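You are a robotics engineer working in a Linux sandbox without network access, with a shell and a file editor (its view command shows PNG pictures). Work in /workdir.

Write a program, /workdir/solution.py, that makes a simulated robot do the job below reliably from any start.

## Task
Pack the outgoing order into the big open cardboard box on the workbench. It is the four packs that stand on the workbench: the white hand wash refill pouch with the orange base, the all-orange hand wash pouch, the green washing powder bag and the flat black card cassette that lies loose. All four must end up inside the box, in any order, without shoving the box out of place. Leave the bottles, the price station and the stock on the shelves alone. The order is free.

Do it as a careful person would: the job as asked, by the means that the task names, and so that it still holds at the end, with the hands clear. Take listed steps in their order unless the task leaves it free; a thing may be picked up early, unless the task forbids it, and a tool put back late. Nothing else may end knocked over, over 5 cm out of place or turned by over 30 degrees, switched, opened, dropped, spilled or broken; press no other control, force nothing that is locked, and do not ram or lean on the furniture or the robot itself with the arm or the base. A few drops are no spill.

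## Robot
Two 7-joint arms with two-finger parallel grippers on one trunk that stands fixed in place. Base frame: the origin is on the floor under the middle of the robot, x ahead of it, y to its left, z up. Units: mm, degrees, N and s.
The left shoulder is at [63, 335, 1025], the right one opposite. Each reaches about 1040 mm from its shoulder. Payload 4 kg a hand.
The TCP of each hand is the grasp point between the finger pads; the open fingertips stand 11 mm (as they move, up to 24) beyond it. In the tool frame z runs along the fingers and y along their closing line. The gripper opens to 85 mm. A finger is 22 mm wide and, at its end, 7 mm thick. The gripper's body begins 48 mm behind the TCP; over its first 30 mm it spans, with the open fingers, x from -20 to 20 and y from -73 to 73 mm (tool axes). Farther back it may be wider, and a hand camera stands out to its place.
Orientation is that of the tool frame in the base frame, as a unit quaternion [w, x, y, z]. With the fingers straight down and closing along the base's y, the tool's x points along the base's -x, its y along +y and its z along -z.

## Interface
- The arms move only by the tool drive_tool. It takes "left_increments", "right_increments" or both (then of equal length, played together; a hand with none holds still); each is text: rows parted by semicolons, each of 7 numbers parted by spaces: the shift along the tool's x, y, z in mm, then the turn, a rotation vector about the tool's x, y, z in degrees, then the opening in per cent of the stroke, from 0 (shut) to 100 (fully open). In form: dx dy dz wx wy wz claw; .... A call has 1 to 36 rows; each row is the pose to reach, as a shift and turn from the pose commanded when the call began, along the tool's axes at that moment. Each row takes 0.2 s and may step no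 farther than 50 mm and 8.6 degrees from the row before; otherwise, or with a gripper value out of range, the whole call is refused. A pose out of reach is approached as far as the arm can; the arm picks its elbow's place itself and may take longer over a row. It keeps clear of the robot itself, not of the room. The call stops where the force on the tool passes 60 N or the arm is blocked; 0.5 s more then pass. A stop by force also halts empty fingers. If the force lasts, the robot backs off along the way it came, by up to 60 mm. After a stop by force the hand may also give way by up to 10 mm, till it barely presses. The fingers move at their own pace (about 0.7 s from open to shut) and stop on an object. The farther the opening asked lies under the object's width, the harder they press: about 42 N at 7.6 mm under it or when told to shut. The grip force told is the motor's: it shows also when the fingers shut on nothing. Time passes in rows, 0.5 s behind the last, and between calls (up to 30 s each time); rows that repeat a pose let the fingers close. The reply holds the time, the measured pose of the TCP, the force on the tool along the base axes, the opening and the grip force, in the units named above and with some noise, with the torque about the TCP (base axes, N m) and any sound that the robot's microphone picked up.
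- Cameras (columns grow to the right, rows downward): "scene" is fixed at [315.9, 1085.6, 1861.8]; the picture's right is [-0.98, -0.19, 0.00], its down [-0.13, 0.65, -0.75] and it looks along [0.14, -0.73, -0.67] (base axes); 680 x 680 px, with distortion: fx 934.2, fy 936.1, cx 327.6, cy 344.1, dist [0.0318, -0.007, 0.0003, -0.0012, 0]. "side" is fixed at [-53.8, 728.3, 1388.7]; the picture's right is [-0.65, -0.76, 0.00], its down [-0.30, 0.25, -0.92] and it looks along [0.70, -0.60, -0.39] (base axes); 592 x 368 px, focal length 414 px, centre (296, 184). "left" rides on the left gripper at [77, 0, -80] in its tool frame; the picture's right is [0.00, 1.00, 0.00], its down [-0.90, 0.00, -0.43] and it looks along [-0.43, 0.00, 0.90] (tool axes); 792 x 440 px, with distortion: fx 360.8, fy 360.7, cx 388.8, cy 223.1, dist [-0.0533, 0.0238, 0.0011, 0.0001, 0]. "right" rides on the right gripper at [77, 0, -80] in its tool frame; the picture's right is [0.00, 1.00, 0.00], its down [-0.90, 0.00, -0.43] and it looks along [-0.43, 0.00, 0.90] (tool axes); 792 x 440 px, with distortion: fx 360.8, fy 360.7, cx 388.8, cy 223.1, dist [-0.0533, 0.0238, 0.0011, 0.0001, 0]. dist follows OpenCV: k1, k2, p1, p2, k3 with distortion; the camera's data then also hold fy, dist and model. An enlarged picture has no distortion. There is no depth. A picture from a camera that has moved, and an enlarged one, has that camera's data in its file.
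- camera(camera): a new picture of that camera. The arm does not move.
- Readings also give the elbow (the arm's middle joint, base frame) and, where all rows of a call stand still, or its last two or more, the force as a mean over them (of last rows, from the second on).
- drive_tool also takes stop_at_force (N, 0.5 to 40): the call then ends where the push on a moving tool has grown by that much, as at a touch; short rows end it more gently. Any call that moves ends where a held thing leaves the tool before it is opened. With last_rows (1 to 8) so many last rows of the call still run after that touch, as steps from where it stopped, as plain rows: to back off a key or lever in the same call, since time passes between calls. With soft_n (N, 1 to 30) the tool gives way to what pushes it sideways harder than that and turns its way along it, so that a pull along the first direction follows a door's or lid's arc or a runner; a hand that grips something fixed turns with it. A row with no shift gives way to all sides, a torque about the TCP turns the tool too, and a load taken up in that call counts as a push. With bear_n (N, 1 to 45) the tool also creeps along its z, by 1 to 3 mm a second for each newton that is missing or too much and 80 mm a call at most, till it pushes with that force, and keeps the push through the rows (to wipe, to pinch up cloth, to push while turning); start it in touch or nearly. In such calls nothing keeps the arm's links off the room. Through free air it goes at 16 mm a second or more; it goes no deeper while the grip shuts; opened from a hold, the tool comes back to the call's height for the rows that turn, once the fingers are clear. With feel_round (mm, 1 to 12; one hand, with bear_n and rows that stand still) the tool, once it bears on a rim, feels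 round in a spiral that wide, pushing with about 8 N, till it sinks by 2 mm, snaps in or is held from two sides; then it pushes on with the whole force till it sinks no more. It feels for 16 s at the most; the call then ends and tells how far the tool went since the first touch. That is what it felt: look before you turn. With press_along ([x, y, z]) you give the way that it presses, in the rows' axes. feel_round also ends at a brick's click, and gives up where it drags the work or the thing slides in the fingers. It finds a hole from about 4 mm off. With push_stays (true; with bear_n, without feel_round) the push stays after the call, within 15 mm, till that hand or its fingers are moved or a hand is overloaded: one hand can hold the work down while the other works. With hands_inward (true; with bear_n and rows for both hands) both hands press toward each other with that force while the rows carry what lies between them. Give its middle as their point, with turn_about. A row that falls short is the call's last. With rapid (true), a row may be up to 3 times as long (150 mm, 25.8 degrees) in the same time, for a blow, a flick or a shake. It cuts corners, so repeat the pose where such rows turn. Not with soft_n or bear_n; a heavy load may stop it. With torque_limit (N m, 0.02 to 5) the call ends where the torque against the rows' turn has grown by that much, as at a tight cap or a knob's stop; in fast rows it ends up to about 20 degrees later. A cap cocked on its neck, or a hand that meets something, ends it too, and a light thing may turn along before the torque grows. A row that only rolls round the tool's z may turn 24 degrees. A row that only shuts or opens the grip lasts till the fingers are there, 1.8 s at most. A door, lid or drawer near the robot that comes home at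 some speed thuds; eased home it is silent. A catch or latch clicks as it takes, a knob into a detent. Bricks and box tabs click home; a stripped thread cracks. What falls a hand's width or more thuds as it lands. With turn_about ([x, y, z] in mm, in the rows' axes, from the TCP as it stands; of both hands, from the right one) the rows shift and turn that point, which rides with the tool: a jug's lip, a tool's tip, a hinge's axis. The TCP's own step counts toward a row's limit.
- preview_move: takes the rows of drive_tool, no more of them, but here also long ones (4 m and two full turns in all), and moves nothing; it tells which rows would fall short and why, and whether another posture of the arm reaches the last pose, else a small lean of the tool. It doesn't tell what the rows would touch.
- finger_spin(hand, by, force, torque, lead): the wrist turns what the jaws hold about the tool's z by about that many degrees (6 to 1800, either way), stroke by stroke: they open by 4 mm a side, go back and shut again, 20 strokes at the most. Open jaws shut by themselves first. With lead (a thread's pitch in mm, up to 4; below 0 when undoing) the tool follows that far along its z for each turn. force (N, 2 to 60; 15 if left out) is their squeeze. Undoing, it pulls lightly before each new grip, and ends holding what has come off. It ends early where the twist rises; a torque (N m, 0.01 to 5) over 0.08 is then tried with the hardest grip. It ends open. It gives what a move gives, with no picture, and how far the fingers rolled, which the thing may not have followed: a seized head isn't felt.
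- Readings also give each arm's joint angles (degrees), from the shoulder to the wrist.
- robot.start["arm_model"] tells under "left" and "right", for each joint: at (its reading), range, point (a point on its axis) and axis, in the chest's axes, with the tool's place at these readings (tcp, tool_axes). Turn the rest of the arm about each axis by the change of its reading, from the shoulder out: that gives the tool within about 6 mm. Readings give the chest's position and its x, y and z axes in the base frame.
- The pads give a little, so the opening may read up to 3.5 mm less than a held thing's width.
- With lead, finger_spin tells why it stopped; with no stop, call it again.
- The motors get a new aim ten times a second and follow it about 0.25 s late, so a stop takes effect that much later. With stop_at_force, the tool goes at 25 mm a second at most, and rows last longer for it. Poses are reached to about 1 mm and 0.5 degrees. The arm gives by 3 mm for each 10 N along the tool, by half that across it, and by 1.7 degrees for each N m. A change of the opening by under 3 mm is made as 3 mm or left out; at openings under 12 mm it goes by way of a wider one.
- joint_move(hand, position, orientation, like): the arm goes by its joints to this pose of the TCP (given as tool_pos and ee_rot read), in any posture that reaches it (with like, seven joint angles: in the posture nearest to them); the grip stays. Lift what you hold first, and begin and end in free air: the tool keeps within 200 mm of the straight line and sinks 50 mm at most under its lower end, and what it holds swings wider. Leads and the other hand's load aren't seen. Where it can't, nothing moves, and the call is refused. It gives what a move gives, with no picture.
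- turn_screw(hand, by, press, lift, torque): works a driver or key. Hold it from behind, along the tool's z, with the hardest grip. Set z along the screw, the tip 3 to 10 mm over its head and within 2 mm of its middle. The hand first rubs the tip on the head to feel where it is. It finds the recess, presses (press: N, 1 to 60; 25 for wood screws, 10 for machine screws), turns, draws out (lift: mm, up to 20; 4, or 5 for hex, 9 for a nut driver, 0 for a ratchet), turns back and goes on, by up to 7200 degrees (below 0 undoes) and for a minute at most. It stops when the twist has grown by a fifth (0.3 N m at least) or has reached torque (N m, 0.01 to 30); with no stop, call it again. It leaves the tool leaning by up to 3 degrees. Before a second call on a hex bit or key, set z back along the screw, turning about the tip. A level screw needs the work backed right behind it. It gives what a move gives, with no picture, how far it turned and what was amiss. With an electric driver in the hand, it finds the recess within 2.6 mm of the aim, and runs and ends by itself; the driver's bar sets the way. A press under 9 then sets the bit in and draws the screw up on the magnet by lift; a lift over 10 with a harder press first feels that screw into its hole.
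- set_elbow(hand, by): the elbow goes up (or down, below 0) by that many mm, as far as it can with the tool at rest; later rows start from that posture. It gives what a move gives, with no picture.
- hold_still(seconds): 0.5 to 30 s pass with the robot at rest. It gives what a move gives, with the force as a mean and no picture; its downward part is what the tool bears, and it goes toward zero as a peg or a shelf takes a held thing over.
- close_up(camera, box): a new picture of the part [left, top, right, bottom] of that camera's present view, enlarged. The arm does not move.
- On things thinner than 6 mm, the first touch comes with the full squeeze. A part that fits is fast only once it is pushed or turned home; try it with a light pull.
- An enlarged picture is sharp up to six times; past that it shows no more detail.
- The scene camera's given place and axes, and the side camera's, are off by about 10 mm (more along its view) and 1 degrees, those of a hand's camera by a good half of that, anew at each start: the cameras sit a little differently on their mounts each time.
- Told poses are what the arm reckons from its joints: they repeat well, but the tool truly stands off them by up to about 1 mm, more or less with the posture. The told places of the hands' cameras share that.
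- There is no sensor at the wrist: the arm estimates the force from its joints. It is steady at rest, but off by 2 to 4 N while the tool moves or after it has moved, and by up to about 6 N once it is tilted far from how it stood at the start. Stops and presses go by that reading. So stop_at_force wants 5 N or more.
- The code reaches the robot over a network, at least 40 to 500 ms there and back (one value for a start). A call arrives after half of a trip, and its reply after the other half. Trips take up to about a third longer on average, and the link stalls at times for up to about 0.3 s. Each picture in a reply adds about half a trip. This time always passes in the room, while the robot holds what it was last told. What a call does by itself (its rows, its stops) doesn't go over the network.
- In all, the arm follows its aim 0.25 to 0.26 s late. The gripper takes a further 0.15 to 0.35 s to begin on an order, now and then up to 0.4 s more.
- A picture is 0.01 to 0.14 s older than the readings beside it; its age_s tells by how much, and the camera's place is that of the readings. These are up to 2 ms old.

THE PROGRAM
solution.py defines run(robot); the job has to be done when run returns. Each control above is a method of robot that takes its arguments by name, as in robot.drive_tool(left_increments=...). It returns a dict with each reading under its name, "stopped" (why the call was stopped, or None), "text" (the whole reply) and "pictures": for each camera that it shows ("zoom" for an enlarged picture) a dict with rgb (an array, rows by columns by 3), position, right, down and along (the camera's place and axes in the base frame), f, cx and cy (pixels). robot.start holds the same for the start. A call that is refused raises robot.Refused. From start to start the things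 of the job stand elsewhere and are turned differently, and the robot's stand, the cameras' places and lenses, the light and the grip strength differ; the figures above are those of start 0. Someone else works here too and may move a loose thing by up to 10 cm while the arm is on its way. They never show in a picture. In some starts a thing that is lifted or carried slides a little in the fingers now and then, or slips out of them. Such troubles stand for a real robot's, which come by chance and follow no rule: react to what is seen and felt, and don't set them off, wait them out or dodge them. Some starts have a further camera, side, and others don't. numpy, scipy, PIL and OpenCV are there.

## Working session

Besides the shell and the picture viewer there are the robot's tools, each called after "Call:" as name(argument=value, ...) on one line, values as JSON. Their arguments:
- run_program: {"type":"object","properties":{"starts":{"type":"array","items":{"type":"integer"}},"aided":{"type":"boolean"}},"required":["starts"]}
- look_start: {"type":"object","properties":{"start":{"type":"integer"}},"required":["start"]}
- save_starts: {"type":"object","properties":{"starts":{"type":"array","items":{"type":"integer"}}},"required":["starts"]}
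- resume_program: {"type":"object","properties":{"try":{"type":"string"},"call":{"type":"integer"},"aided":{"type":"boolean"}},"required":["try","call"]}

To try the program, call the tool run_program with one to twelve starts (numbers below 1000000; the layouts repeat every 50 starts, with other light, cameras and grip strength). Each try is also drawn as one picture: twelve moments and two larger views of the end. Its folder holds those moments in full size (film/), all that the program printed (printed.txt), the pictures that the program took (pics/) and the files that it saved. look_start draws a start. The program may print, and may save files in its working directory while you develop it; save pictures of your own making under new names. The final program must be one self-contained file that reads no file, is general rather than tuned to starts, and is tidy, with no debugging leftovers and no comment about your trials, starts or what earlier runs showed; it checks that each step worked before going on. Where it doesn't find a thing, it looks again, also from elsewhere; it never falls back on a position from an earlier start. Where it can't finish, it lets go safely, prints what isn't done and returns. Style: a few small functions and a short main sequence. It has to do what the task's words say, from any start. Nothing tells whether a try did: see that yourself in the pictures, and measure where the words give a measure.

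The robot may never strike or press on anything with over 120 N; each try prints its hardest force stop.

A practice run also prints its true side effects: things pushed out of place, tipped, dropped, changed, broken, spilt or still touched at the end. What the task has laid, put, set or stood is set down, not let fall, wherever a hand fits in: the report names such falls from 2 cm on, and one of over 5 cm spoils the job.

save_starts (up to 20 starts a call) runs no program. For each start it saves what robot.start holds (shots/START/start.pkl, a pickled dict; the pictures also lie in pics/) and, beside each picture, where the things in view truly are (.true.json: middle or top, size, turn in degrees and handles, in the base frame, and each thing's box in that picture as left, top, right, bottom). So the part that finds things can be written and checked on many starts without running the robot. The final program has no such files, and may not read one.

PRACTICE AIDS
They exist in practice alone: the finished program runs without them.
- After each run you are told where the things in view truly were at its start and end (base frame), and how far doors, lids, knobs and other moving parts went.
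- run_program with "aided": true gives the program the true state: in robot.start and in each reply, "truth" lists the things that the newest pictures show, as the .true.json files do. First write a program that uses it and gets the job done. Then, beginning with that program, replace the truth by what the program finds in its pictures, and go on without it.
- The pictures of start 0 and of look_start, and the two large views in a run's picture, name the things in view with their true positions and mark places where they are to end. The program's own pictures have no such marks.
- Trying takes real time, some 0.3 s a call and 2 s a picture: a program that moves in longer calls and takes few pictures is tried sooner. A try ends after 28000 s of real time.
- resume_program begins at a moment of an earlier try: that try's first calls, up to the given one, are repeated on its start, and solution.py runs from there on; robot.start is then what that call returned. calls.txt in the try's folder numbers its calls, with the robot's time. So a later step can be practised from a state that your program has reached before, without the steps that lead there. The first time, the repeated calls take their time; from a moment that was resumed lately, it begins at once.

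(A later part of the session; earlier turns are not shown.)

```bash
    def survey(self, pictures):
        views = [View(pictures[hand], arm.camera) for hand, arm in self.arms.items()] + self.tour(False)
        calibrate(views, [arm.camera for arm in self.arms.values()])
        self.find(views)

    def spot(self, thing, views, span=(120, 120, 96)):
        """Finds a thing near where it was thought to be; tells how far off that was."""
        others = [] if thing is self.box else self.known(thing)
        pose, score = locate(thing, views, self.box, others, thing.pose, span)
        if score < thing.sure * (len(views) + 1) / 3:
            return np.inf
        shift = np.r_[pose[:2] - thing.pose[:2], wrap(pose[2] - thing.pose[2], 180)]
        thing.pose = thing.pose + shift
        return length(shift * [1, 1, 2])

    def inspect(self, arm, pack):
        """Looks at a pack from close by, then from farther off; tells how far it is from where it was thought."""
        top = np.r_[pack.pose[:2], BENCH + pack.size[2] - 30]
        for aside, above in ((110, 240), (170, 360)) if pack.soft else ((50, 450), (120, 450)):
            shift = self.spot(pack, self.look_round(arm, top, aside * heading(pack.pose[2] + 90), above))
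            if shift < np.inf:
                return shift
        pack.pose, pack.seen = None, False
        return np.inf

    def still_there(self, arm, pack):
        """A last look between the fingers. It steers them onto the cassette; a pouch, seen edge-on, is doubted once."""
        if pack.soft:
            _, score = locate(pack, [arm.look()], self.box, [], pack.pose, (7, 7, 7))
            pack.doubted = score < .45 * pack.sure and not pack.doubted
            return not pack.doubted
        for height in (85, 26):
            arm.move(self.way(pack)[1] + height * UP, step=12, stop_at_force=10)
            if self.spot(pack, [arm.look()], (24, 24, 24)) > 12:
                return False
        return arm.move(self.way(pack)[1] + 24 * UP)

    def take(self, arm, pack):
        """Grips a pack, unless it has been moved since it was planned or something meets the fingers."""
        if self.inspect(arm, pack) > 20:
            return False
        hover, _, _, high = self.way(pack)[:4]
        arm.travel(aloft(high))
        arm.gap = pack.gap
        if not (arm.move(high, hover, step=6, stop_at_force=12) and self.still_there(arm, pack)):
            return False
        grasp = self.way(pack)[1]
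        arm.move(grasp, step=6, stop_at_force=9)
        if arm.pose[2] > grasp[2] + 4:
            return False
        arm.grip(0)
        return arm.holds(pack)

    def lower(self, arm, pack, near, floor):
        """Goes down until something bears the pack; tells the load that the hand felt while it hung.

        A pouch creeps in the fingers, so it goes briskly where all that stands below has been seen."""
        hanging, brisk = arm.load(), pack.soft and all(other.seen for other in self.packs)
        if arm.move(near, step=20) if brisk else arm.settle(near, 9):
            hanging = (hanging + arm.load()) / 2
            arm.settle(floor - 8 * UP, max(6, 7.5 * pack.kg))
        return hanging

    def strip(self, arm, pack, here, attempt):
        """Frees a pad from clinging film: rocks the open hand, pushes past the film and pinches it anew."""
        rocks = arm.pose + RANDOM.uniform(-1, 1, (30, 6)) * [0, 0, 0, 10, 15, 0]
        centres, radii, spare = arm_body(arm.hand, rocks, pack.gap)
        rocks = rocks[(spare > 0) & (clearance(centres, radii, self.known(pack)) > 5)]
        arm.move(*rocks[:attempt % 4], here, step=8, stop_at_force=20)
        arm.move(here - 16 * UP, step=6, stop_at_force=15)
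        arm.move(here, step=6)
        arm.grip(0 if attempt % 2 else 75)
        arm.grip(pack.gap)

    def let_go(self, arm, pack, hanging, way_out):
        """Opens and draws the fingers off, feeling step by step that the pack stays behind."""
        here = arm.pose
        way = np.array([here] + [pose for pose in way_out if pose[2] > here[2]])
        steps = np.array([np.interp(here[2] + np.arange(15, 90, 15), way[:, 2], part) for part in way.T]).T
        arm.grip(pack.gap)
        for attempt in range(20):
            if not pack.soft or not any(arm.drags(step, hanging - 3) for step in steps):
                arm.move(*way[way[:, 2] > arm.pose[2] + 1])
                return
            self.strip(arm, pack, here, attempt)
        raise Stuck(f"the {pack.name} pack clings to a finger")

    def carry(self, arm, pack):
        """Sets the pack down in the box, or back on the bench if the way is blocked; one that slips out is lost."""
        hover, grasp, lifted, high, over, near, down, floor = self.way(pack)
        risen = arm.move(lifted, high, step=28)
        if risen and arm.holds(pack) and arm.move(over, step=28) and arm.holds(pack):
            hanging = self.lower(arm, pack, near, floor)
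            if arm.pose[2] < down[2] + (62 if pack.soft else 25):
                self.let_go(arm, pack, hanging, (near, over))
                pack.pose, pack.packed = as_packed(pack, self.box).pose, True
                return
            if arm.holds(pack):
                self.blocked.append(replace(as_packed(pack, self.box), size=(70, 60, 200)))
                arm.move(over, step=28)
        if risen and arm.holds(pack):
            arm.move(high, step=28)
        pack.seen = False
        if arm.holds(pack):
            self.let_go(arm, pack, self.lower(arm, pack, lifted, grasp), (hover, high))
        else:
            pack.pose = None

    def find_inside(self, pack, views):
        """Finds a pack in the box. A weaker match will do where it is expected."""
        others = [thing for thing in self.known(pack) if thing.packed or thing is self.box]
        pose, score = locate(replace(pack, packed=True), views, self.box, others, self.box.pose, (200, 200, 96))
        expected = pack.packed and length(pose[:2] - pack.pose[:2]) < 30
        pack.seen = score > (SEEN if expected else SEEN_INSIDE)
        if pack.seen:
            pack.pose, pack.packed = pose, True
        elif pack.packed and not inside(pack.pose, self.box):
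            pack.packed = False

    def review(self, arm, last):
        """Looks into the box, to learn where it stands now and where the packs stand in it; again if one is hidden."""
        wanted = [pack for pack in self.packs if pack.packed or pack is last]
        for aside in np.array([(0, 70 * SIDE[arm.hand]), (70, 0)]):
            views = self.look_round(arm, np.r_[self.box.pose[:2], RIM - 60], aside, 420)
            self.spot(self.box, views)
            for pack in wanted:
                self.find_inside(pack, views)
            wanted = [pack for pack in wanted if not pack.seen]
            if not wanted:
                return

    def pack_next(self, todo):
        """Plans the packs that are left and deals with the first; tells whether it was gripped."""
        order = schedule(todo, [pack for pack in self.packs if pack.packed] + self.blocked, self.box)
        self.packs = order + [pack for pack in self.packs if pack not in todo]
        pack, arm = order[0], self.use(order[0].hand)
        taken = self.take(arm, pack)
        if taken:
            self.carry(arm, pack)
        arm.grip(pack.gap)
        arm.rise()
        arm.grip(85)
        if pack.packed or taken and pack.pose is None and inside(arm.pose, self.box, 100):
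            self.review(arm, pack)
        return taken

    def work(self):
        """Packs what is known and searches anew for what is not, until all is in the box or nothing helps."""
        searches = 0
        for _ in range(24):
            if len(self.known()) < 5 and searches < 4:
                searches += 1
                self.find(self.tour(True))
            todo = [pack for pack in self.known(self.box) if not pack.packed]
            if todo and self.pack_next(todo):
                searches = 0
            elif not todo and (len(self.known()) == 5 or searches == 4):
                return

    def report(self):
        for pack in self.packs:
            if not pack.packed:
                print(f"Not done: the {pack.name} pack is not in the box.")
            elif not pack.seen:
                print(f"The {pack.name} pack was set down in the box, but is hidden from view there.")


def run(robot):
    job = Job(robot)
    try:
        job.survey(robot.start["pictures"])
        job.work()
        job.use(None)
    except Stuck as reason:
        print("Stopped:", reason)
    job.report()
E
python - <<'E'
s=open('/workdir/dev/devlog.py').read()
s=s.replace('''    t=time.process_time(); o,c=_schedule(*a); log(f'PLAN {c:.1f} {time.process_time()-t:.0f}s',[p.name for p in o],o[0].plan.round()); return o,c''',
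'''    t=time.process_time(); o=_schedule(*a); sp=[as_packed(p,a[2]) for p in o]; c=max(trouble(p,a[2],a[1]+sp[:k]+o[k+1:],[],p.plan[None])[0] for k,p in enumerate(o))
    log(f'PLAN {c:.1f} {time.process_time()-t:.0f}s',[p.name for p in o],o[0].plan.round()); return o''')
s=s.replace("    f=fr.f_code.co_name\n","    f=fr.f_code.co_name.replace('strip','let_go')\n")
open('/workdir/dev/devlog.py','w').write(s)
E
sh build.sh devlog.py; awk 'length>120' p_geom.py p_see.py p_plan.py p_arm.py p_main.py; python -m pyflakes ../solution.py 2>&1 | head
```

```text
991 ../solution.py
            + short(-abs(poses[..., 5]).max(1), -25, -45) + ((plans[:, 1] - 15) / 45) ** 2 + ((plans / EASE) ** 2).sum(1))
python3.13: No module named pyflakes
```

```bash
cd /workdir/dev; ls; wc -l p_*.py devlog.py ../solution.py; cat build.sh
```

```text
bak
bak2
bak3
build.sh
common.py
cy.py
cy2.py
devhooks.py
devlog.py
e1.py
e2.py
e3.py
e4.py
e5.py
e6.py
e7.py
e8.py
hold.py
judge.py
ld.py
lib0.py
mont.py
old_arm.py
old_geom.py
old_plan.py
out
p_arm.py
p_geom.py
p_geom_old.py
p_main.py
p_plan.py
p_plan_old.py
p_see.py
rv.py
sh.sh
sheet.py
sink.py
skew.py
sm.py
summ.sh
t_cal.py
t_col.py
t_col2.py
t_cross.py
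t_dbg.py
t_gr.py
t_hov.py
t_ik.py
t_j.py
t_marg.py
t_near.py
t_or.py
t_plan.py
t_plan2.py
t_plan3.py
t_prof.py
t_rev.py
t_rim.py
t_see.py
t_snag.py
t_wall.py
uv.py
v1.py
v2.py
v3.py
vm.py
wob.py
x1.py
x10.py
x2.py
x3.py
x4.py
x5.py
x6.py
x7.py
x8.py
x9.py
xlib.py
xs.sh
    95 p_arm.py
   232 p_geom.py
   204 p_geom_old.py
   236 p_main.py
   159 p_plan.py
   143 p_plan_old.py
   195 p_see.py
    74 devlog.py
   991 ../solution.py
  2329 total
cd /workdir/dev; cat p_geom.py p_see.py p_plan.py p_arm.py p_main.py $1 > ../solution.py; python -c "import ast;ast.parse(open('/workdir/solution.py').read())"; wc -l ../solution.py
```

```bash
cd /workdir/dev; cat p_geom.py p_see.py
```

```text
"""Packs the four packs on the workbench into the open box.

The hand cameras find the box and the packs by matching their outlines and colours. A planner gives each pack a
grasp and a place on the floor of the box. Each pack is looked at again, taken, set down by touch and looked for
in the box.

Units are mm, degrees and N. A thing's pose is (x, y, yaw). A tool pose is (x, y, z, azimuth, tilt, lean): with tilt
and lean 0 the fingers point down and close across the azimuth.
"""
from dataclasses import dataclass, replace
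from functools import cached_property, partial

import cv2
import numpy as np
from scipy.optimize import least_squares
from scipy.spatial.transform import Rotation

BENCH, FLOOR, RIM, CLEAR = 760.0, 765.0, 1000.0, 1085.0  # heights: bench top, box floor, box rim, free travel
BENCH_MIDDLE, BENCH_SPAN = np.array([665, 0, 0]), np.array([335, 720, 96])
SURVEY = np.array([(500, 300, 1270, -80, 20, 28), (560, 170, 1340, -20, 45, 0), (690, 360, 1270, 0, 38, 0),
                   (500, 450, 1320, 10, 38, 0)])  # the left hand's outlooks over the bench; the last is its home
SEEN, SEEN_INSIDE = .38, .55  # the least match that counts, on the bench and in the box
COLOURS = ("white", "green", "orange", "vivid", "black", "card")

SIDE = {"left": 1, "right": -1}
UPPER_ARM, FOREARM, WRIST = 420.8, 314.4, 309.5
CAMERA_PLACE, CAMERA_AIM = np.array([77, 0, -80]), np.array([-.34, 0, .94])
DEPTH = 47  # how far under its top seam a pouch is pinched
SPREAD = np.array([50, 16, 15, 30, 40, 10, 45, 35, 25, 15, 15, 12, 35, 15])  # search width for each figure of a plan
EASE = np.array([300, 1e9, 150, 100, 120, 60, 1e9, 1e9, 250, 150, 150, 100, 250, 60])  # how freely each may grow

UP = np.array([0, 0, 1.0, 0, 0, 0])
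FLIP = Rotation.from_euler("x", 180, degrees=True)
RANDOM = np.random.default_rng(0)


@dataclass(eq=False)
class Thing:
    name: str
    size: tuple
    kg: float
    sure: float  # the match that two close views must reach
    pose: np.ndarray = None
    plan: np.ndarray = None
    packed: bool = False
    seen: bool = False
    doubted: bool = False

    @property
    def soft(self):
        return self.size[2] > 100

    @property
    def gap(self):
        return 55 if self.soft else 85

    @property
    def hand(self):
        return "left" if self.pose[1] > 0 else "right"


class Stuck(Exception):
    """The job cannot safely go on."""


# ---------------------------------------------------------------- geometry

def wrap(turn, period=360):
    return (turn + period / 2) % period - period / 2


def angle(sine, cosine):
    return np.degrees(np.arctan2(sine, cosine))


def heading(turn):
    return np.stack([np.cos(np.radians(turn)), np.sin(np.radians(turn))], -1)


def turned(points, turn):
    c, s = np.cos(np.radians(turn)), np.sin(np.radians(turn))
    x, y = points[..., 0], points[..., 1]
    return c * x - s * y, s * x + c * y


def placed(points, poses):
    x, y = turned(points, poses[..., 2:])
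    return np.stack(np.broadcast_arrays(x + poses[..., :1], y + poses[..., 1:2], points[..., 2]), -1)


def inside(points, box, margin=0):
    u, v = turned(points[..., :2] - box.pose[:2], -box.pose[2])
    return (abs(u) < box.size[0] / 2 + margin) & (abs(v) < box.size[1] / 2 + margin)


def dot(a, b):
    return np.einsum("...i,...i", a, b)


def length(v):
    return np.sqrt(dot(v, v) + 1e-9)


def unit(v):
    return v / length(v)[..., None]


def ramp(value, none, full):
    return np.clip((value - none) / (full - none), 0, 1)


def between(corners, steps):
    """Evenly spaced points on each leg of a chain, without its first corner."""
    share = np.linspace(0, 1, steps + 1)[1:, None]
    legs = corners[..., :-1, None, :] * (1 - share) + corners[..., 1:, None, :] * share
    return legs.reshape(*corners.shape[:-2], -1, corners.shape[-1])


def attitude(poses):
    return Rotation.from_euler("ZXY", poses[..., [3, 5, 4]] * [1, 1, -1], degrees=True) * FLIP


def tool_axes(poses):
    (ca, ct, cl), (sa, st, sl) = (np.moveaxis(f(np.radians(poses[..., 3:])), -1, 0) for f in (np.cos, np.sin))
    x = np.stack([ca * ct + sa * sl * st, sa * ct - ca * sl * st, cl * st], -1)
    y = np.stack([sa * cl, -ca * cl, -sl], -1)
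    return np.stack([x, y, np.cross(x, y)], -2)


# ---------------------------------------------------------------- bodies

def shoulder(hand):
    return np.array([63, 334.5 * SIDE[hand], 1025])


def bearing(hand, point):
    d = point[..., :2] - shoulder(hand)[:2]
    return angle(d[..., 1], d[..., 0])


def posture(hand, poses):
    """The joint angles with the elbow up, and where elbow and wrist then are, from the shoulder."""
    axes = tool_axes(poses)
    x, z = axes[..., 0, :], axes[..., 2, :]
    wrist = poses[..., :3] - WRIST * z - shoulder(hand)
    span, out = length(wrist), unit(wrist)
    across = unit(np.cross([0, 0, 1], out))
    along = np.minimum((UPPER_ARM ** 2 - FOREARM ** 2 + span ** 2) / (2 * span), UPPER_ARM)[..., None]
    elbow = out * along + np.cross(out, across) * np.sqrt(UPPER_ARM ** 2 - along ** 2)
    fore = unit(wrist - elbow)
    joints = [-SIDE[hand] * angle(out[..., 1], out[..., 0]),
              angle(dot(elbow, np.cross(across, [0, 0, 1])), elbow[..., 2]),
              0 * span,
              angle(length(np.cross(elbow, fore)), dot(elbow, fore)),
              SIDE[hand] * angle(dot(z, across), dot(z, np.cross(across, fore))),
              angle(length(np.cross(fore, z)), dot(fore, z)),
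              SIDE[hand] * angle(dot(np.cross(fore, x), z), dot(fore, x))]
    return np.array(joints), elbow, wrist


def hand_spheres(gap):
    """Spheres (x, y, z, radius) round the gripper and its camera, in tool axes."""
    tip = 24 - 13 * (gap / 85) ** 3
    half = [(7, gap / 2 + 4, tip - 4, 5), (-7, gap / 2 + 4, tip - 4, 5), (0, gap / 2 + 3, tip - 24, 11),
            (0, gap / 2 + 14, tip - 52, 17), (0, 29 + .32 * gap, tip - 71, 18), (0, 44 + .14 * gap, tip - 90, 20),
            (58, 27, -158, 28)]
    body = [(0, 0, -70, 22), (0, 0, -130, 45), (0, 0, -185, 40), (0, 0, -235, 40), (0, 0, -295, 48),
            (-43, 0, -102, 24), (81, 0, -102, 26)]
    return np.array(half + [(x, -y, z, r) for x, y, z, r in half] + body)


def arm_body(hand, poses, gap, kg=0):
    """Spheres round hand and forearm, and how much is to spare in reach, joint range and shoulder load."""
    (_, pitch, _, _, twist, bend, roll), elbow, wrist = posture(hand, poses)
    lever = 1.98 * elbow + 1.94 * wrist + (1.05 + kg) * (poses[..., :3] - shoulder(hand))
    spare = np.min([731 - length(wrist), length(wrist) - 300, 2 * (pitch + 5), 2 * (115 - bend), 2 * (bend - 8),
                    125 - abs(twist), 160 - abs(roll), 10 * (33.7 - 9.81e-3 * length(lever[..., :2]))], 0)
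    spheres = hand_spheres(gap)
    forearm = (shoulder(hand) + wrist)[..., None, :] - unit(wrist - elbow)[..., None, :] * [[70], [150]]
    centres = np.concatenate([poses[..., None, :3] + spheres[:, :3] @ tool_axes(poses), forearm], -2)
    return centres, np.append(spheres[:, 3], [45, 45]), spare


def pack_spheres(pack):
    """Spheres (x, y, z, radius) that fill a pack as it stands on the bench."""
    w, t, h = pack.size
    if not pack.soft:
        return np.array([(x * (w / 2 - 12), y * (t / 2 - 12), BENCH + h / 2, h / 2)
                         for x in (-1, 0, 1) for y in (-1, 1)])
    return np.array([(x * (w / 2 - 48), 0, BENCH + z, t / 2) for x in (-1, 1) for z in (t / 2, 85)]
                    + [(x * (w / 2 - 12), 0, BENCH + 12, 12) for x in (-1, 1)]
                    + [(x * (w / 2 - 10), 0, BENCH + h - z, 12) for x in (-1, 1) for z in (10, 65, 130)])


def sway(pack, poses):
    """Where a pouch hangs, from the tool point: its top bends round the fingertips as the hand leans."""
    return heading(poses[..., 3] + 90) * poses[..., 5:] * .57 * pack.soft


def pack_body(pack, grasps, poses):
    """The spheres of a held pack. A pouch follows most of the hand's tilt and none of its lean."""
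    spheres = pack_spheres(pack)
    follow = [1, 1, 1, 1, .8, 0] if pack.soft else 1
    start, end = (p[..., :3] + np.insert(sway(pack, p), 2, 0, -1) for p in (grasps, poses))
    held = (placed(spheres, pack.pose) - start[..., None, :]) @ tool_axes(grasps * follow).swapaxes(-1, -2)
    return end[..., None, :] + held @ tool_axes(poses * follow), spheres[:, 3]


def blocks(thing):
    """A thing as an obstacle: upright blocks (half length, half width, top, wall thickness)."""
    w, t, h = thing.size
    if thing.name == "box":
        return [(w / 2 + 8, t / 2 + 8, RIM, 8), (w / 2 + 21, t / 2 + 21, RIM - 70, 21)]
    if thing.soft:
        return [(w / 2 - 22, t / 2 - 11, BENCH + .6 * h, 999), (w / 2 - 8, 3, FLOOR + h, 999)]
    return [(w / 2 + 6, t / 2 + 6, FLOOR + h, 999)]


def past_corner(a, b):
    return np.sqrt(np.maximum(a, 0) ** 2 + np.maximum(b, 0) ** 2) + np.minimum(np.maximum(a, b), 0)


def clearance(centres, radii, things):
    """The least distance from a set of spheres to the things."""
    centres = np.float32(centres)
    least = np.full_like(centres[..., 2], 999)
    for thing in things:
        u, v = np.abs(turned(centres[..., :2] - np.float32(thing.pose[:2]), -np.float32(thing.pose[2])))
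        for half_x, half_y, top, wall in blocks(thing):
            beside = past_corner(u - half_x, v - half_y)
            least = np.minimum(least, past_corner(np.maximum(beside, -beside - wall), centres[..., 2] - top))
    return (least - radii).min(-1)


# ---------------------------------------------------------------- seeing

class Camera:
    """A hand camera, with the error of its mount and the look of the bench in its colours."""

    def __init__(self):
        self.offset, self.wood = np.zeros(6), np.zeros(3)


class View:
    """A picture without distortion; `free` marks what the fingers do not hide."""

    def __init__(self, picture, camera):
        self.camera = camera
        self.position = np.array(picture["position"])
        self.axes = np.array([picture[k] for k in ("right", "down", "along")])
        self.lens = np.array([[picture["f"], 0, picture["cx"]], [0, picture["fy"], picture["cy"]], [0, 0, 1]])
        self.rgb = cv2.undistort(picture["rgb"], self.lens, np.array(picture["dist"]))
        v, u = np.indices(self.rgb.shape[:2])
        x, y = (u - picture["cx"]) / picture["f"], (v - picture["cy"]) / picture["fy"] - .2
        fingers = (y > 0) & (abs(x) > .31 + .3 * y) & (abs(x) < .47 + 1.25 * y)
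        self.free = cv2.erode(np.uint8(self.rgb.any(2) & ~fingers), np.ones((9, 9)), borderValue=0)
        r, g, b = cv2.split(np.log(cv2.GaussianBlur(np.float32(self.rgb), (0, 0), 1) + 6))
        self.tones = cv2.merge([r - b, g - (r + b) / 2, (r + g + b) / 3])

    def mount(self, offset):
        turn = Rotation.from_rotvec(offset[3:], degrees=True).as_matrix()
        return self.position + offset[:3] @ self.axes, turn.T @ self.axes

    def project(self, points):
        position, axes = self.mount(self.camera.offset)
        seen = np.float32(points - position) @ np.float32(self.lens @ axes).T
        return seen[..., :2] / np.maximum(seen[..., 2:], 1)

    def index(self, pixels):
        row, column = (np.clip(pixels[..., 1 - k] + .5, 0, self.free.shape[k] - 1).astype(int) for k in (0, 1))
        return row * self.free.shape[1] + column

    def shows(self, thing, box):
        """The pixels in which a thing can appear: those in the box's mouth if it is packed, else the others."""
        if thing is box:
            return self.free.ravel()
        position, axes = self.mount(self.camera.offset)
        v, u = np.indices(self.free.shape)
        rays = np.dstack([u, v, np.ones_like(u)]) @ np.linalg.inv(self.lens).T @ axes
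        depth = (position[2] - RIM) / np.maximum(-rays[..., 2:], 1e-3)
        mouth = inside(position + depth * rays, box) & (position[2] > RIM)
        return (self.free * (mouth == thing.packed)).ravel()

    @cached_property
    def evidence(self):
        """Pixel by pixel, blurred and sharp: the colours that the things have, then the edges by their direction."""
        warm, green, light = np.moveaxis(self.tones - self.camera.wood, -1, 0)
        cool = ramp(warm, -.06, -.14) * ramp(warm, -.7, -.5)
        colours = {"white": cool * ramp(green, .02, -.01) * ramp(light, -1.2, -.7),
                   "green": np.maximum(cool * ramp(green, .01, .04), ramp(warm, .35, .15) * ramp(green, .05, .1)),
                   "orange": ramp(warm, .1, .35),
                   "vivid": ramp(warm, .55, .9),
                   "black": ramp(warm, -.05, -.2) * ramp(light - cv2.GaussianBlur(light, (0, 0), 12), 0, -.2),
                   "card": ramp(warm, -.2, -.08) * ramp(warm, .7, .4)}
        dx, dy = (cv2.Sobel(self.tones * np.float32([1, 2, 1.5]), -1, *order) / 8 for order in ((1, 0), (0, 1)))
        power = cv2.GaussianBlur((dx * dx + dy * dy).sum(2), (0, 0), 5) + .02 ** 2
        edges = [(dy * dy - dx * dx).sum(2) / power, -2 * (dx * dy).sum(2) / power]
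        maps = np.float32(np.dstack([colours[name] for name in COLOURS] + edges) * self.free[..., None])
        return [np.float16(m).reshape(-1, maps.shape[2]) for m in (cv2.GaussianBlur(maps, (0, 0), 4), maps)]


def shared_points(views):
    """For each point that two views share: the numbers of the views, and its ray in each."""
    sift, rays, marks = cv2.SIFT_create(2500, contrastThreshold=.02), [], []
    for view in views:
        points, described = sift.detectAndCompute(view.rgb, view.free)
        rays.append(unit(np.array([(*point.pt, 1) for point in points]) @ np.linalg.inv(view.lens).T))
        marks.append(described)
    return np.array([(i, j, *rays[i][best.queryIdx], *rays[j][best.trainIdx])
                     for j in range(len(views)) for i in range(j)
                     for best, second in cv2.BFMatcher().knnMatch(marks[i], marks[j], k=2)
                     if best.distance < .75 * second.distance])


def meet(mounts, pairs):
    """By how many pixels each pair of rays misses, how high over the bench they meet, and whether that is of use."""
    positions, axes = (np.array(part) for part in zip(*mounts))
    i, j = pairs[:, :2].T.astype(int)
    a, b = (pairs[:, None, 2:5] @ axes[i])[:, 0], (pairs[:, None, 5:] @ axes[j])[:, 0]
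    base, normal = positions[j] - positions[i], np.cross(a, b)
    depths = np.array([dot(np.cross(base, ray), normal) / (dot(normal, normal) + 1e-9) for ray in (b, a)])
    miss = 360 * dot(base, unit(normal)) / (np.hypot(*depths) + 1e-9)
    return miss, positions[i, 2] + a[:, 2] * depths[0] - BENCH, (depths.min(0) > 180) & (dot(normal, normal) > .01)


def bench_tone(views):
    bench = np.mgrid[480:900:10, -450:450:10, BENCH:BENCH + 1].reshape(3, -1).T
    spots = [(view, view.index(view.project(bench))) for view in views]
    tones = np.vstack([view.tones.reshape(-1, 3)[at[view.free.flat[at] > 0]] for view, at in spots])
    return np.median(tones[tones[:, 2] > np.median(tones[:, 2])], 0)


def calibrate(views, cameras):
    """Finds how the hand cameras sit on their mounts, and what colour each gives the bench."""
    def mounts(offsets):
        return [view.mount(offsets.reshape(-1, 6)[cameras.index(view.camera)]) for view in views]

    def errors(offsets):
        miss, height, _ = meet(mounts(offsets), pairs)
        return np.r_[miss, height[on_bench] / 5, offsets / spread]

    spread = np.tile([5, 5, 5, .5, .5, .5], len(cameras))
    offsets, on_bench, pairs = 0 * spread, [], shared_points(views)
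    miss, _, usable = meet(mounts(offsets), pairs)
    pairs = pairs[usable & (abs(miss) < 10)]
    for scale in (3, 1, .5):
        offsets = least_squares(errors, offsets, loss="cauchy", f_scale=scale, x_scale=spread).x
        on_bench = abs(meet(mounts(offsets), pairs)[1]) < 10
    for camera, offset in zip(cameras, offsets.reshape(-1, 6)):
        camera.offset = offset
        camera.wood = bench_tone([view for view in views if view.camera is camera])


def ring(half_x, half_y, z, steps):
    corners = np.array([(half_x * x, half_y * y, z) for x, y in ((1, 1), (-1, 1), (-1, -1), (1, -1), (1, 1))])
    return np.vstack([corners[0], between(corners, steps)])


def outline(thing):
    """Chains of points along a thing's edges, and spots on it by the colours that they may show."""
    w, t, h = thing.size
    top = FLOOR + h if thing.packed else BENCH + h
    if thing.name == "box":
        rims = [ring(w / 2 + out, t / 2 + out, RIM, 6) for out in (-1, 3, 7)]
        return rims, {"card": rims[1][1::2]}
    if not thing.soft:
        label = ring(45.5, 25, top, 4)
        return [label], {"black": ring(w / 2 - 6, t / 2 - 6, top, 2)[1:], "white": ring(33, 8, top, 2)[1:]}
    side = np.array([(w / 2 - inset, 0, top - down)
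                     for down, inset in ((0, 0), (20, 1), (40, 3), (60, 6), (85, 9), (110, 12))])
    seam, brand, middle = ([(x * (w / 2 - 9 - down / 10), 0, top - down) for x in (-1, -.33, .33, 1)]
                           for down in (7, 35, 110))
    base = [(x, y * (t / 2 - 8), top - h + 20) for x in (-20, 20) for y in (-1, 1)]
    orange = "vivid" if thing.packed else "orange"
    spots = {"green": {"green": seam + brand + base, "green white": middle},
             "orange": {orange: middle + base, f"{orange} white": seam + brand},
             "white": {"white": seam + brand, f"white {orange}": middle, orange: base}}[thing.name]
    return [np.linspace(side[0], side[0] * [-1, 1, 1], 13), side, side * [-1, 1, 1]], spots


def matcher(thing, views, box):
    """A function that tells how well the views agree with the thing standing at given poses."""
    chains, spots = outline(thing)
    points = np.vstack([*chains, *spots.values()])
    ends = np.cumsum([len(chain) for chain in chains])
    starts = np.setdiff1d(np.arange(ends[-1]), ends - 1)
    kinds = [kind for kind in spots for _ in spots[kind]]
    wanted = np.float32([[colour in kind for colour in COLOURS] for kind in kinds])
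    groups = np.float32([[(kind == group) / len(spots[group]) for group in spots] for kind in kinds])
    masks = [view.shows(thing, box) for view in views]

    def match(poses, sharp):
        world = placed(points, poses)
        edges, colours, edges_seen, colours_seen = 0, 0, .15 * len(views), .15 * len(views)
        for view, mask in zip(views, masks):
            pixels, maps = view.project(world), view.evidence[sharp]
            step = pixels[:, starts + 1] - pixels[:, starts]
            dx, dy = step[..., 0], step[..., 1]
            edge, spot = view.index(pixels[:, starts] + step / 2), view.index(pixels[:, ends[-1]:])
            along = (maps[edge, -2] * (dx * dx - dy * dy) + maps[edge, -1] * 2 * dx * dy) / (dx * dx + dy * dy + 4)
            edges += (along * mask[edge]).mean(1)
            edges_seen += mask[edge].mean(1)
            colours += dot(maps[spot, :-2], wanted) * mask[spot] @ groups
            colours_seen += mask[spot] @ groups
        return (edges / edges_seen + .3) * (colours / colours_seen + .05).prod(1) ** (1 / len(spots))

    return match


def locate(thing, views, box, others, near, span):
    """The pose within a span of a given one that fits the views best, and how well it does."""
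    match, span = matcher(thing, views, box), np.array(span)
    grid = (12, 12, 6 if thing is box else 12)
    steps = [np.linspace(-half, half, int(half / step) * 2 + 3) for half, step in zip(span, grid)]
    poses = near + np.stack(np.meshgrid(*steps), -1).reshape(-1, 3)
    feet = placed(np.array([(x * (thing.size[0] / 2 - 30), 0, BENCH) for x in (-1, 0, 1)]), poses)
    free = (clearance(feet, 0, others) > 20) & (abs(poses - BENCH_MIDDLE) <= BENCH_SPAN)[:, :2].all(1)
    poses = poses[free if thing is box else free & (inside(poses, box) == thing.packed)]
    if not len(poses):
        return near, 0
    scores = np.concatenate([match(part, 0) for part in np.array_split(poses, len(poses) // 4000 + 1)])
    for count, spread in ((500, 5), (250, 4), (100, 3), (40, 2), (20, 1.5), (10, 1), (5, .5)):
        shifts = spread * np.vstack([np.zeros(3), RANDOM.standard_normal((5000 // count, 3))])
        guesses = np.clip(poses[np.argsort(-scores)[:count], None] + shifts, near - span, near + span)
        scores = match(guesses.reshape(-1, 3), 1).reshape(len(guesses), -1)
        poses, scores = guesses[np.arange(len(guesses)), scores.argmax(1)], scores.max(1)
    return poses[scores.argmax()], scores.max()
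```

```bash
cd /workdir/dev; cat p_plan.py p_arm.py
```

```text
# ---------------------------------------------------------------- planning

def minimise(cost, guess, spread, rounds=12, count=120):
    """A random search that narrows round its best samples."""
    mean, spread = np.array(guess, float), np.array(spread, float)
    best, least = mean, np.inf
    for _ in range(rounds):
        samples = np.vstack([best, mean + spread * RANDOM.standard_normal((count, len(mean)))])
        costs = cost(samples)
        elite = samples[np.argsort(costs)[:count // 8]]
        best, least = elite[0], costs.min()
        mean, spread = elite.mean(0), .35 * spread + .7 * elite.std(0)
    return best, least


def short(value, wish, need):
    """A cost: 0 for a value that is as wished, 1 for one that just does, and steeply more below that."""
    return (np.clip(wish - value, 0, wish - need) / (wish - need)) ** 2 + np.maximum(need - value, 0)


def at_level(pack, grasps, poses, level):
    """The poses moved up or down until the held pack's underside is at a level."""
    centres, radii = pack_body(pack, grasps, poses)
    return poses + UP * (level - (centres[..., 2] - radii).min(-1))[:, None]


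def eased(pack, poses, back, incline):
    """The poses drawn back toward the shoulder and inclined outward, which saves reach."""
    out, none = bearing(pack.hand, poses), 0 * back
    moved = poses + np.c_[-back[:, None] * heading(out), none, none, incline[:, None] * heading(out - poses[:, 3])]
    moved[:, :2] += sway(pack, poses) - sway(pack, moved)
    return moved


def transfer(pack, box, plans):
    """The tool's way: hover, grasp, lifted, high, over the box, nearly down, as low as the hand fits, the floor."""
    face, tilt, lean, along, back, incline, u, v, turn, pitch, lean_in, drop, back_in, incline_in = plans.T
    out = bearing(pack.hand, pack.pose)
    azimuth, tilt = out + face + wrap(pack.pose[2] - out - face, 180), np.clip(tilt, -15, 45)
    cos, sin = heading(tilt).T
    depth = np.minimum(DEPTH, 52 * cos - 20 * abs(sin)) if pack.soft else 6 + 0 * cos
    at = pack.pose[:2] + heading(azimuth) * np.clip(along, -42, 42)[:, None] * (not pack.soft)
    grasp = np.c_[at, BENCH + pack.size[2] - depth, azimuth, tilt, lean * heading(out - azimuth)[:, 1] * pack.soft]
    spot = box.pose[:2] + np.c_[turned(np.c_[u, v], box.pose[2])]
    down = np.c_[spot, 0 * u, bearing(pack.hand, spot) + turn, tilt + pitch, lean_in * heading(-turn)[:, 1] * pack.soft]
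    for pose in (grasp, down):
        pose[:, :2] -= sway(pack, pose)
    floor = at_level(pack, grasp, down, FLOOR)
    down = floor + np.maximum(drop, 0)[:, None] * UP
    high = at_level(pack, grasp, eased(pack, grasp, back, incline), RIM + 30)
    over = at_level(pack, grasp, eased(pack, down, back_in, incline_in), RIM + 30)
    lifted = eased(pack, grasp, back, 0 * back) + 40 * UP
    return np.stack([grasp + 85 * UP, grasp, lifted, high, over, down + 40 * UP, down, floor], 1)


def trouble(pack, box, others, reserved, plans):
    """What each plan costs: too little reach or room, a poor grip, a pouch held askew, a gap under the pack."""
    way, things = transfer(pack, box, plans), [box, *others]
    poses = np.concatenate([way[:, :3], between(way[:, 2:4], 3), way[:, 3:5].mean(1, keepdims=True),
                            way[:, 4:5], between(way[:, 4:6], 3), way[:, 6:7]], 1)
    centres, radii, spare = arm_body(pack.hand, poses, pack.gap, pack.kg * (np.arange(12) > 1)[:, None])
    body, sizes = pack_body(pack, way[:, 1:2], np.concatenate([poses[:, 1:-1], way[:, 7:]], 1))
    room, middle = clearance(body, sizes, things), body[:, -1].mean(1)
    taking = room[:, :5].min(1) + np.maximum(15 - room[:, 0], 0)
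    putting = np.minimum(room[:, 6:].min(1), clearance(body[:, -1], sizes, reserved))
    outside = np.abs(turned(middle[:, :2] - box.pose[:2], -box.pose[2])).T - np.array(box.size[:2]) / 2 + 45
    fall = middle[:, 2] - pack_spheres(pack)[:, 2].mean() - (FLOOR - BENCH) + way[:, 6, 2] - way[:, 7, 2]
    shallow = way[:, 1, 2] + DEPTH - BENCH - pack.size[2]
    swing = abs(poses[..., 4] - poses[:, :1, 4]).max(1)
    hanging = (pack.kg * shallow / 9) ** 2 + short(-swing, 0, -15) + ((way[:, [1, 6], 5] / [35, 11]) ** 2).sum(1)
    return (short(spare.min(1), 15, 0) + 4 * np.maximum(-spare.min(1), 0)
            + short(clearance(centres, radii, things).min(1), 28, 8) + short(taking, 25, 8) + short(putting, 28, 10)
            + 5 * np.maximum(outside.max(1), 0) + short(-fall, 0, -42) + fall / 20 + hanging * pack.soft
            + short(-abs(poses[..., 5]).max(1), -25, -45) + ((plans[:, 1] - 15) / 45) ** 2 + ((plans / EASE) ** 2).sum(1))


def as_packed(pack, box):
    """The pack as it will stand at the end of its plan."""
    way = transfer(pack, box, pack.plan[None])[0]
    return replace(pack, pose=np.r_[pack_body(pack, way[1], way[6])[0].mean(0)[:2], way[6, 3]], packed=True)


def plan_one(pack, box, others, corner):
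    """Plans one pack's way toward a corner of the box; tells its cost."""
    def cost(plans):
        return trouble(pack, box, others, [], plans) - plans[:, 6:8] @ corner / 150

    turns = wrap(box.pose[2] - bearing(pack.hand, box.pose) + np.array([0, 90]), 180)
    guesses = [[0, 20, 5, 0, 20, 5, *corner * [80, 50], turn, 0, 0, 0, 10, 10] for turn in turns]
    if not pack.soft:
        guesses.append([0, -10, 0, 42, 0, 0, 0, 0, 0, 65, 0, 0, 10, 5])
    rough, _ = min((minimise(cost, guess, SPREAD, 9) for guess in guesses), key=lambda found: found[1])
    pack.plan, _ = minimise(cost, rough, SPREAD / 4)
    return trouble(pack, box, others, [], pack.plan[None])[0]


def draft(todo, packed, box, shuffle):
    """Gives each pack a corner of the box, and an order in which none is in another's way."""
    corners = np.array([(1, 1), (1, -1), (-1, 1), (-1, -1)])
    x, y = turned(corners * box.size[:2], box.pose[2])
    corners = corners[RANDOM.permutation(4) if shuffle else np.lexsort([-x, y < np.median(y)])]
    for pack in packed[:4 - len(todo)]:
        corners = np.delete(corners, np.argmax(corners @ turned(pack.pose[:2] - box.pose[:2], -box.pose[2])), 0)
    todo = sorted(todo, key=lambda pack: (pack.soft, pack.hand, -pack.pose[0]))
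    corner, order = dict(zip(todo, corners)), []
    while todo:
        for pack in todo + todo[:1]:
            others = packed + [as_packed(p, box) for p in order] + [p for p in todo if p is not pack]
            if plan_one(pack, box, others, corner[pack]) < 10:
                break
        todo.remove(pack)
        order.append(pack)
    return order


def polish(order, packed, box):
    """Improves each plan in turn, leaving room for those that follow; tells the worst cost."""
    costs = []
    for k, pack in enumerate(order):
        spots = [as_packed(p, box) for p in order]
        others = packed + spots[:k] + order[k + 1:]
        pack.plan, cost = minimise(partial(trouble, pack, box, others, spots[k + 1:]), pack.plan, SPREAD / 4)
        costs.append(cost)
    return max(costs)


def schedule(todo, packed, box):
    """The packs in the order to take them, each with its plan."""
    best, least = todo, np.inf
    for attempt in range(10):
        order = [replace(pack) for pack in todo]
        if attempt or any(pack.plan is None for pack in order):
            order = draft(order, packed, box, attempt > 0)
        worst = polish(order, packed, box)
        if worst > 3:
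            worst = polish(order, packed, box)
        if worst < least:
            best, least = order, worst
        if least < 3.5 + .4 * attempt:
            break
    return best


def viewpoint(hand, target, eye, things):
    """A pose that brings the hand's camera close to the eye point, looking at the target."""
    def cost(poses):
        centres, radii, spare = arm_body(hand, poses, 85)
        axes = tool_axes(poses)
        camera = poses[:, :3] + CAMERA_PLACE @ axes
        aim = unit(target - camera) - CAMERA_AIM @ axes
        return (short(spare, 20, 5) + short(clearance(centres, radii, things), 60, 40)
                + np.maximum(CLEAR - poses[:, 2], 0) + (length(camera - eye) / 50) ** 2 + (length(aim) / .15) ** 2
                + ((poses[:, 3] - bearing(hand, poses)) / 40) ** 2 + (poses[:, 5] / 25) ** 2)

    out = bearing(hand, target)
    guess = [*eye[:2] - 50 * heading(out), eye[2] - 100, out, 30, 0]
    return minimise(cost, guess, [60, 60, 40, 20, 15, 15], 16, 160)[0]


# ---------------------------------------------------------------- moving

def aloft(pose):
    return pose + max(CLEAR - pose[2], 0) * UP


class Arm:
    """One arm. Its moves tell whether they arrived."""

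    def __init__(self, robot, hand):
        self.robot, self.hand, self.reply, self.gap = robot, hand, robot.start, 85
        self.camera = Camera()
        self.mirror = np.array([1, SIDE[hand], 1, SIDE[hand], 1, SIDE[hand]])

    def read(self, name):
        return np.array(self.reply[f"{self.hand}_{name}"], float)

    @property
    def pose(self):
        at, turn = self.read("tool_pos"), Rotation.from_quat(np.roll(self.read("ee_rot"), -1)) * FLIP
        azimuth, lean, tilt = turn.as_euler("ZXY", degrees=True)
        rolled = bearing(self.hand, at) - SIDE[self.hand] * self.read("joint angles")[6]
        return np.array([*at, rolled + wrap(azimuth - rolled), -tilt, lean])

    def drive(self, poses, **options):
        for first in range(0, len(poses), 36):
            part, here = poses[first:first + 36], self.pose
            back = attitude(here).inv()
            rows = np.c_[back.apply(part[:, :3] - here[:3]), (back * attitude(part)).as_rotvec(degrees=True)]
            text = "; ".join(" ".join(f"{v:.2f}" for v in (*row, self.gap / .85)) for row in rows)
            try:
                self.reply = self.robot.drive_tool(**{f"{self.hand}_increments": text}, **options)
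            except self.robot.Refused:
                return False
            if self.reply["stopped"] or length(self.pose[:3] - part[-1, :3]) > 12:
                return False
        return True

    def move(self, *corners, step=36.0, **options):
        """Goes straight from corner to corner, with a gentle start and stop."""
        way = np.vstack([self.pose, *corners])
        legs = np.diff(way, axis=0)
        marks = np.r_[0, np.cumsum(np.maximum(length(legs[:, :3]) / step, abs(legs[:, 3:]).sum(1) / 7.5))]
        at = np.linspace(0, marks[-1], int(marks[-1]) + 2)
        at = np.convolve(np.r_[0, 0, at, at[-1], at[-1]], np.ones(3) / 3, "valid")[1:]
        return self.drive(np.stack([np.interp(at, marks, part) for part in way.T], 1), **options)

    def rise(self):
        if self.pose[2] < CLEAR - 10:
            self.move(aloft(self.pose))

    def travel(self, pose):
        """Goes to a pose in free air by the joints, which also brings the elbow back up."""
        self.rise()
        try:
            self.reply = self.robot.joint_move(hand=self.hand, position=pose[:3].tolist(),
                                               orientation=np.roll(attitude(pose).as_quat(), 1).tolist(),
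                                               like=posture(self.hand, pose)[0].tolist())
        except self.robot.Refused:
            self.move(pose)

    def settle(self, pose, force):
        """Goes down to a pose unless something is in the way; a stop that leaves the load as it was is passed."""
        load = self.load()
        for _ in range(6):
            height = self.pose[2]
            if self.move(pose, step=8, stop_at_force=force):
                return True
            if load - self.load() > force - 2 or height - self.pose[2] < 4 or self.read("width") < .6:
                break
        return False

    def drags(self, pose, limit):
        """Moves to a pose and tells whether the hand then bears more than the limit."""
        self.move(pose, step=8)
        if self.reply["stopped"]:
            return True
        self.reply = self.robot.hold_still(seconds=.6)
        return self.load() > limit

    def grip(self, gap):
        self.gap = gap
        self.drive(self.pose[None])

    def holds(self, pack):
        low, high = (.6, 25) if pack.soft else (pack.size[1] - 6, pack.size[1] + 4)
        return low < self.read("width") < high

    def load(self):
        return -self.read("force")[2]

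    def look(self):
        return View(self.robot.camera(camera=self.hand)["pictures"][self.hand], self.camera)
```

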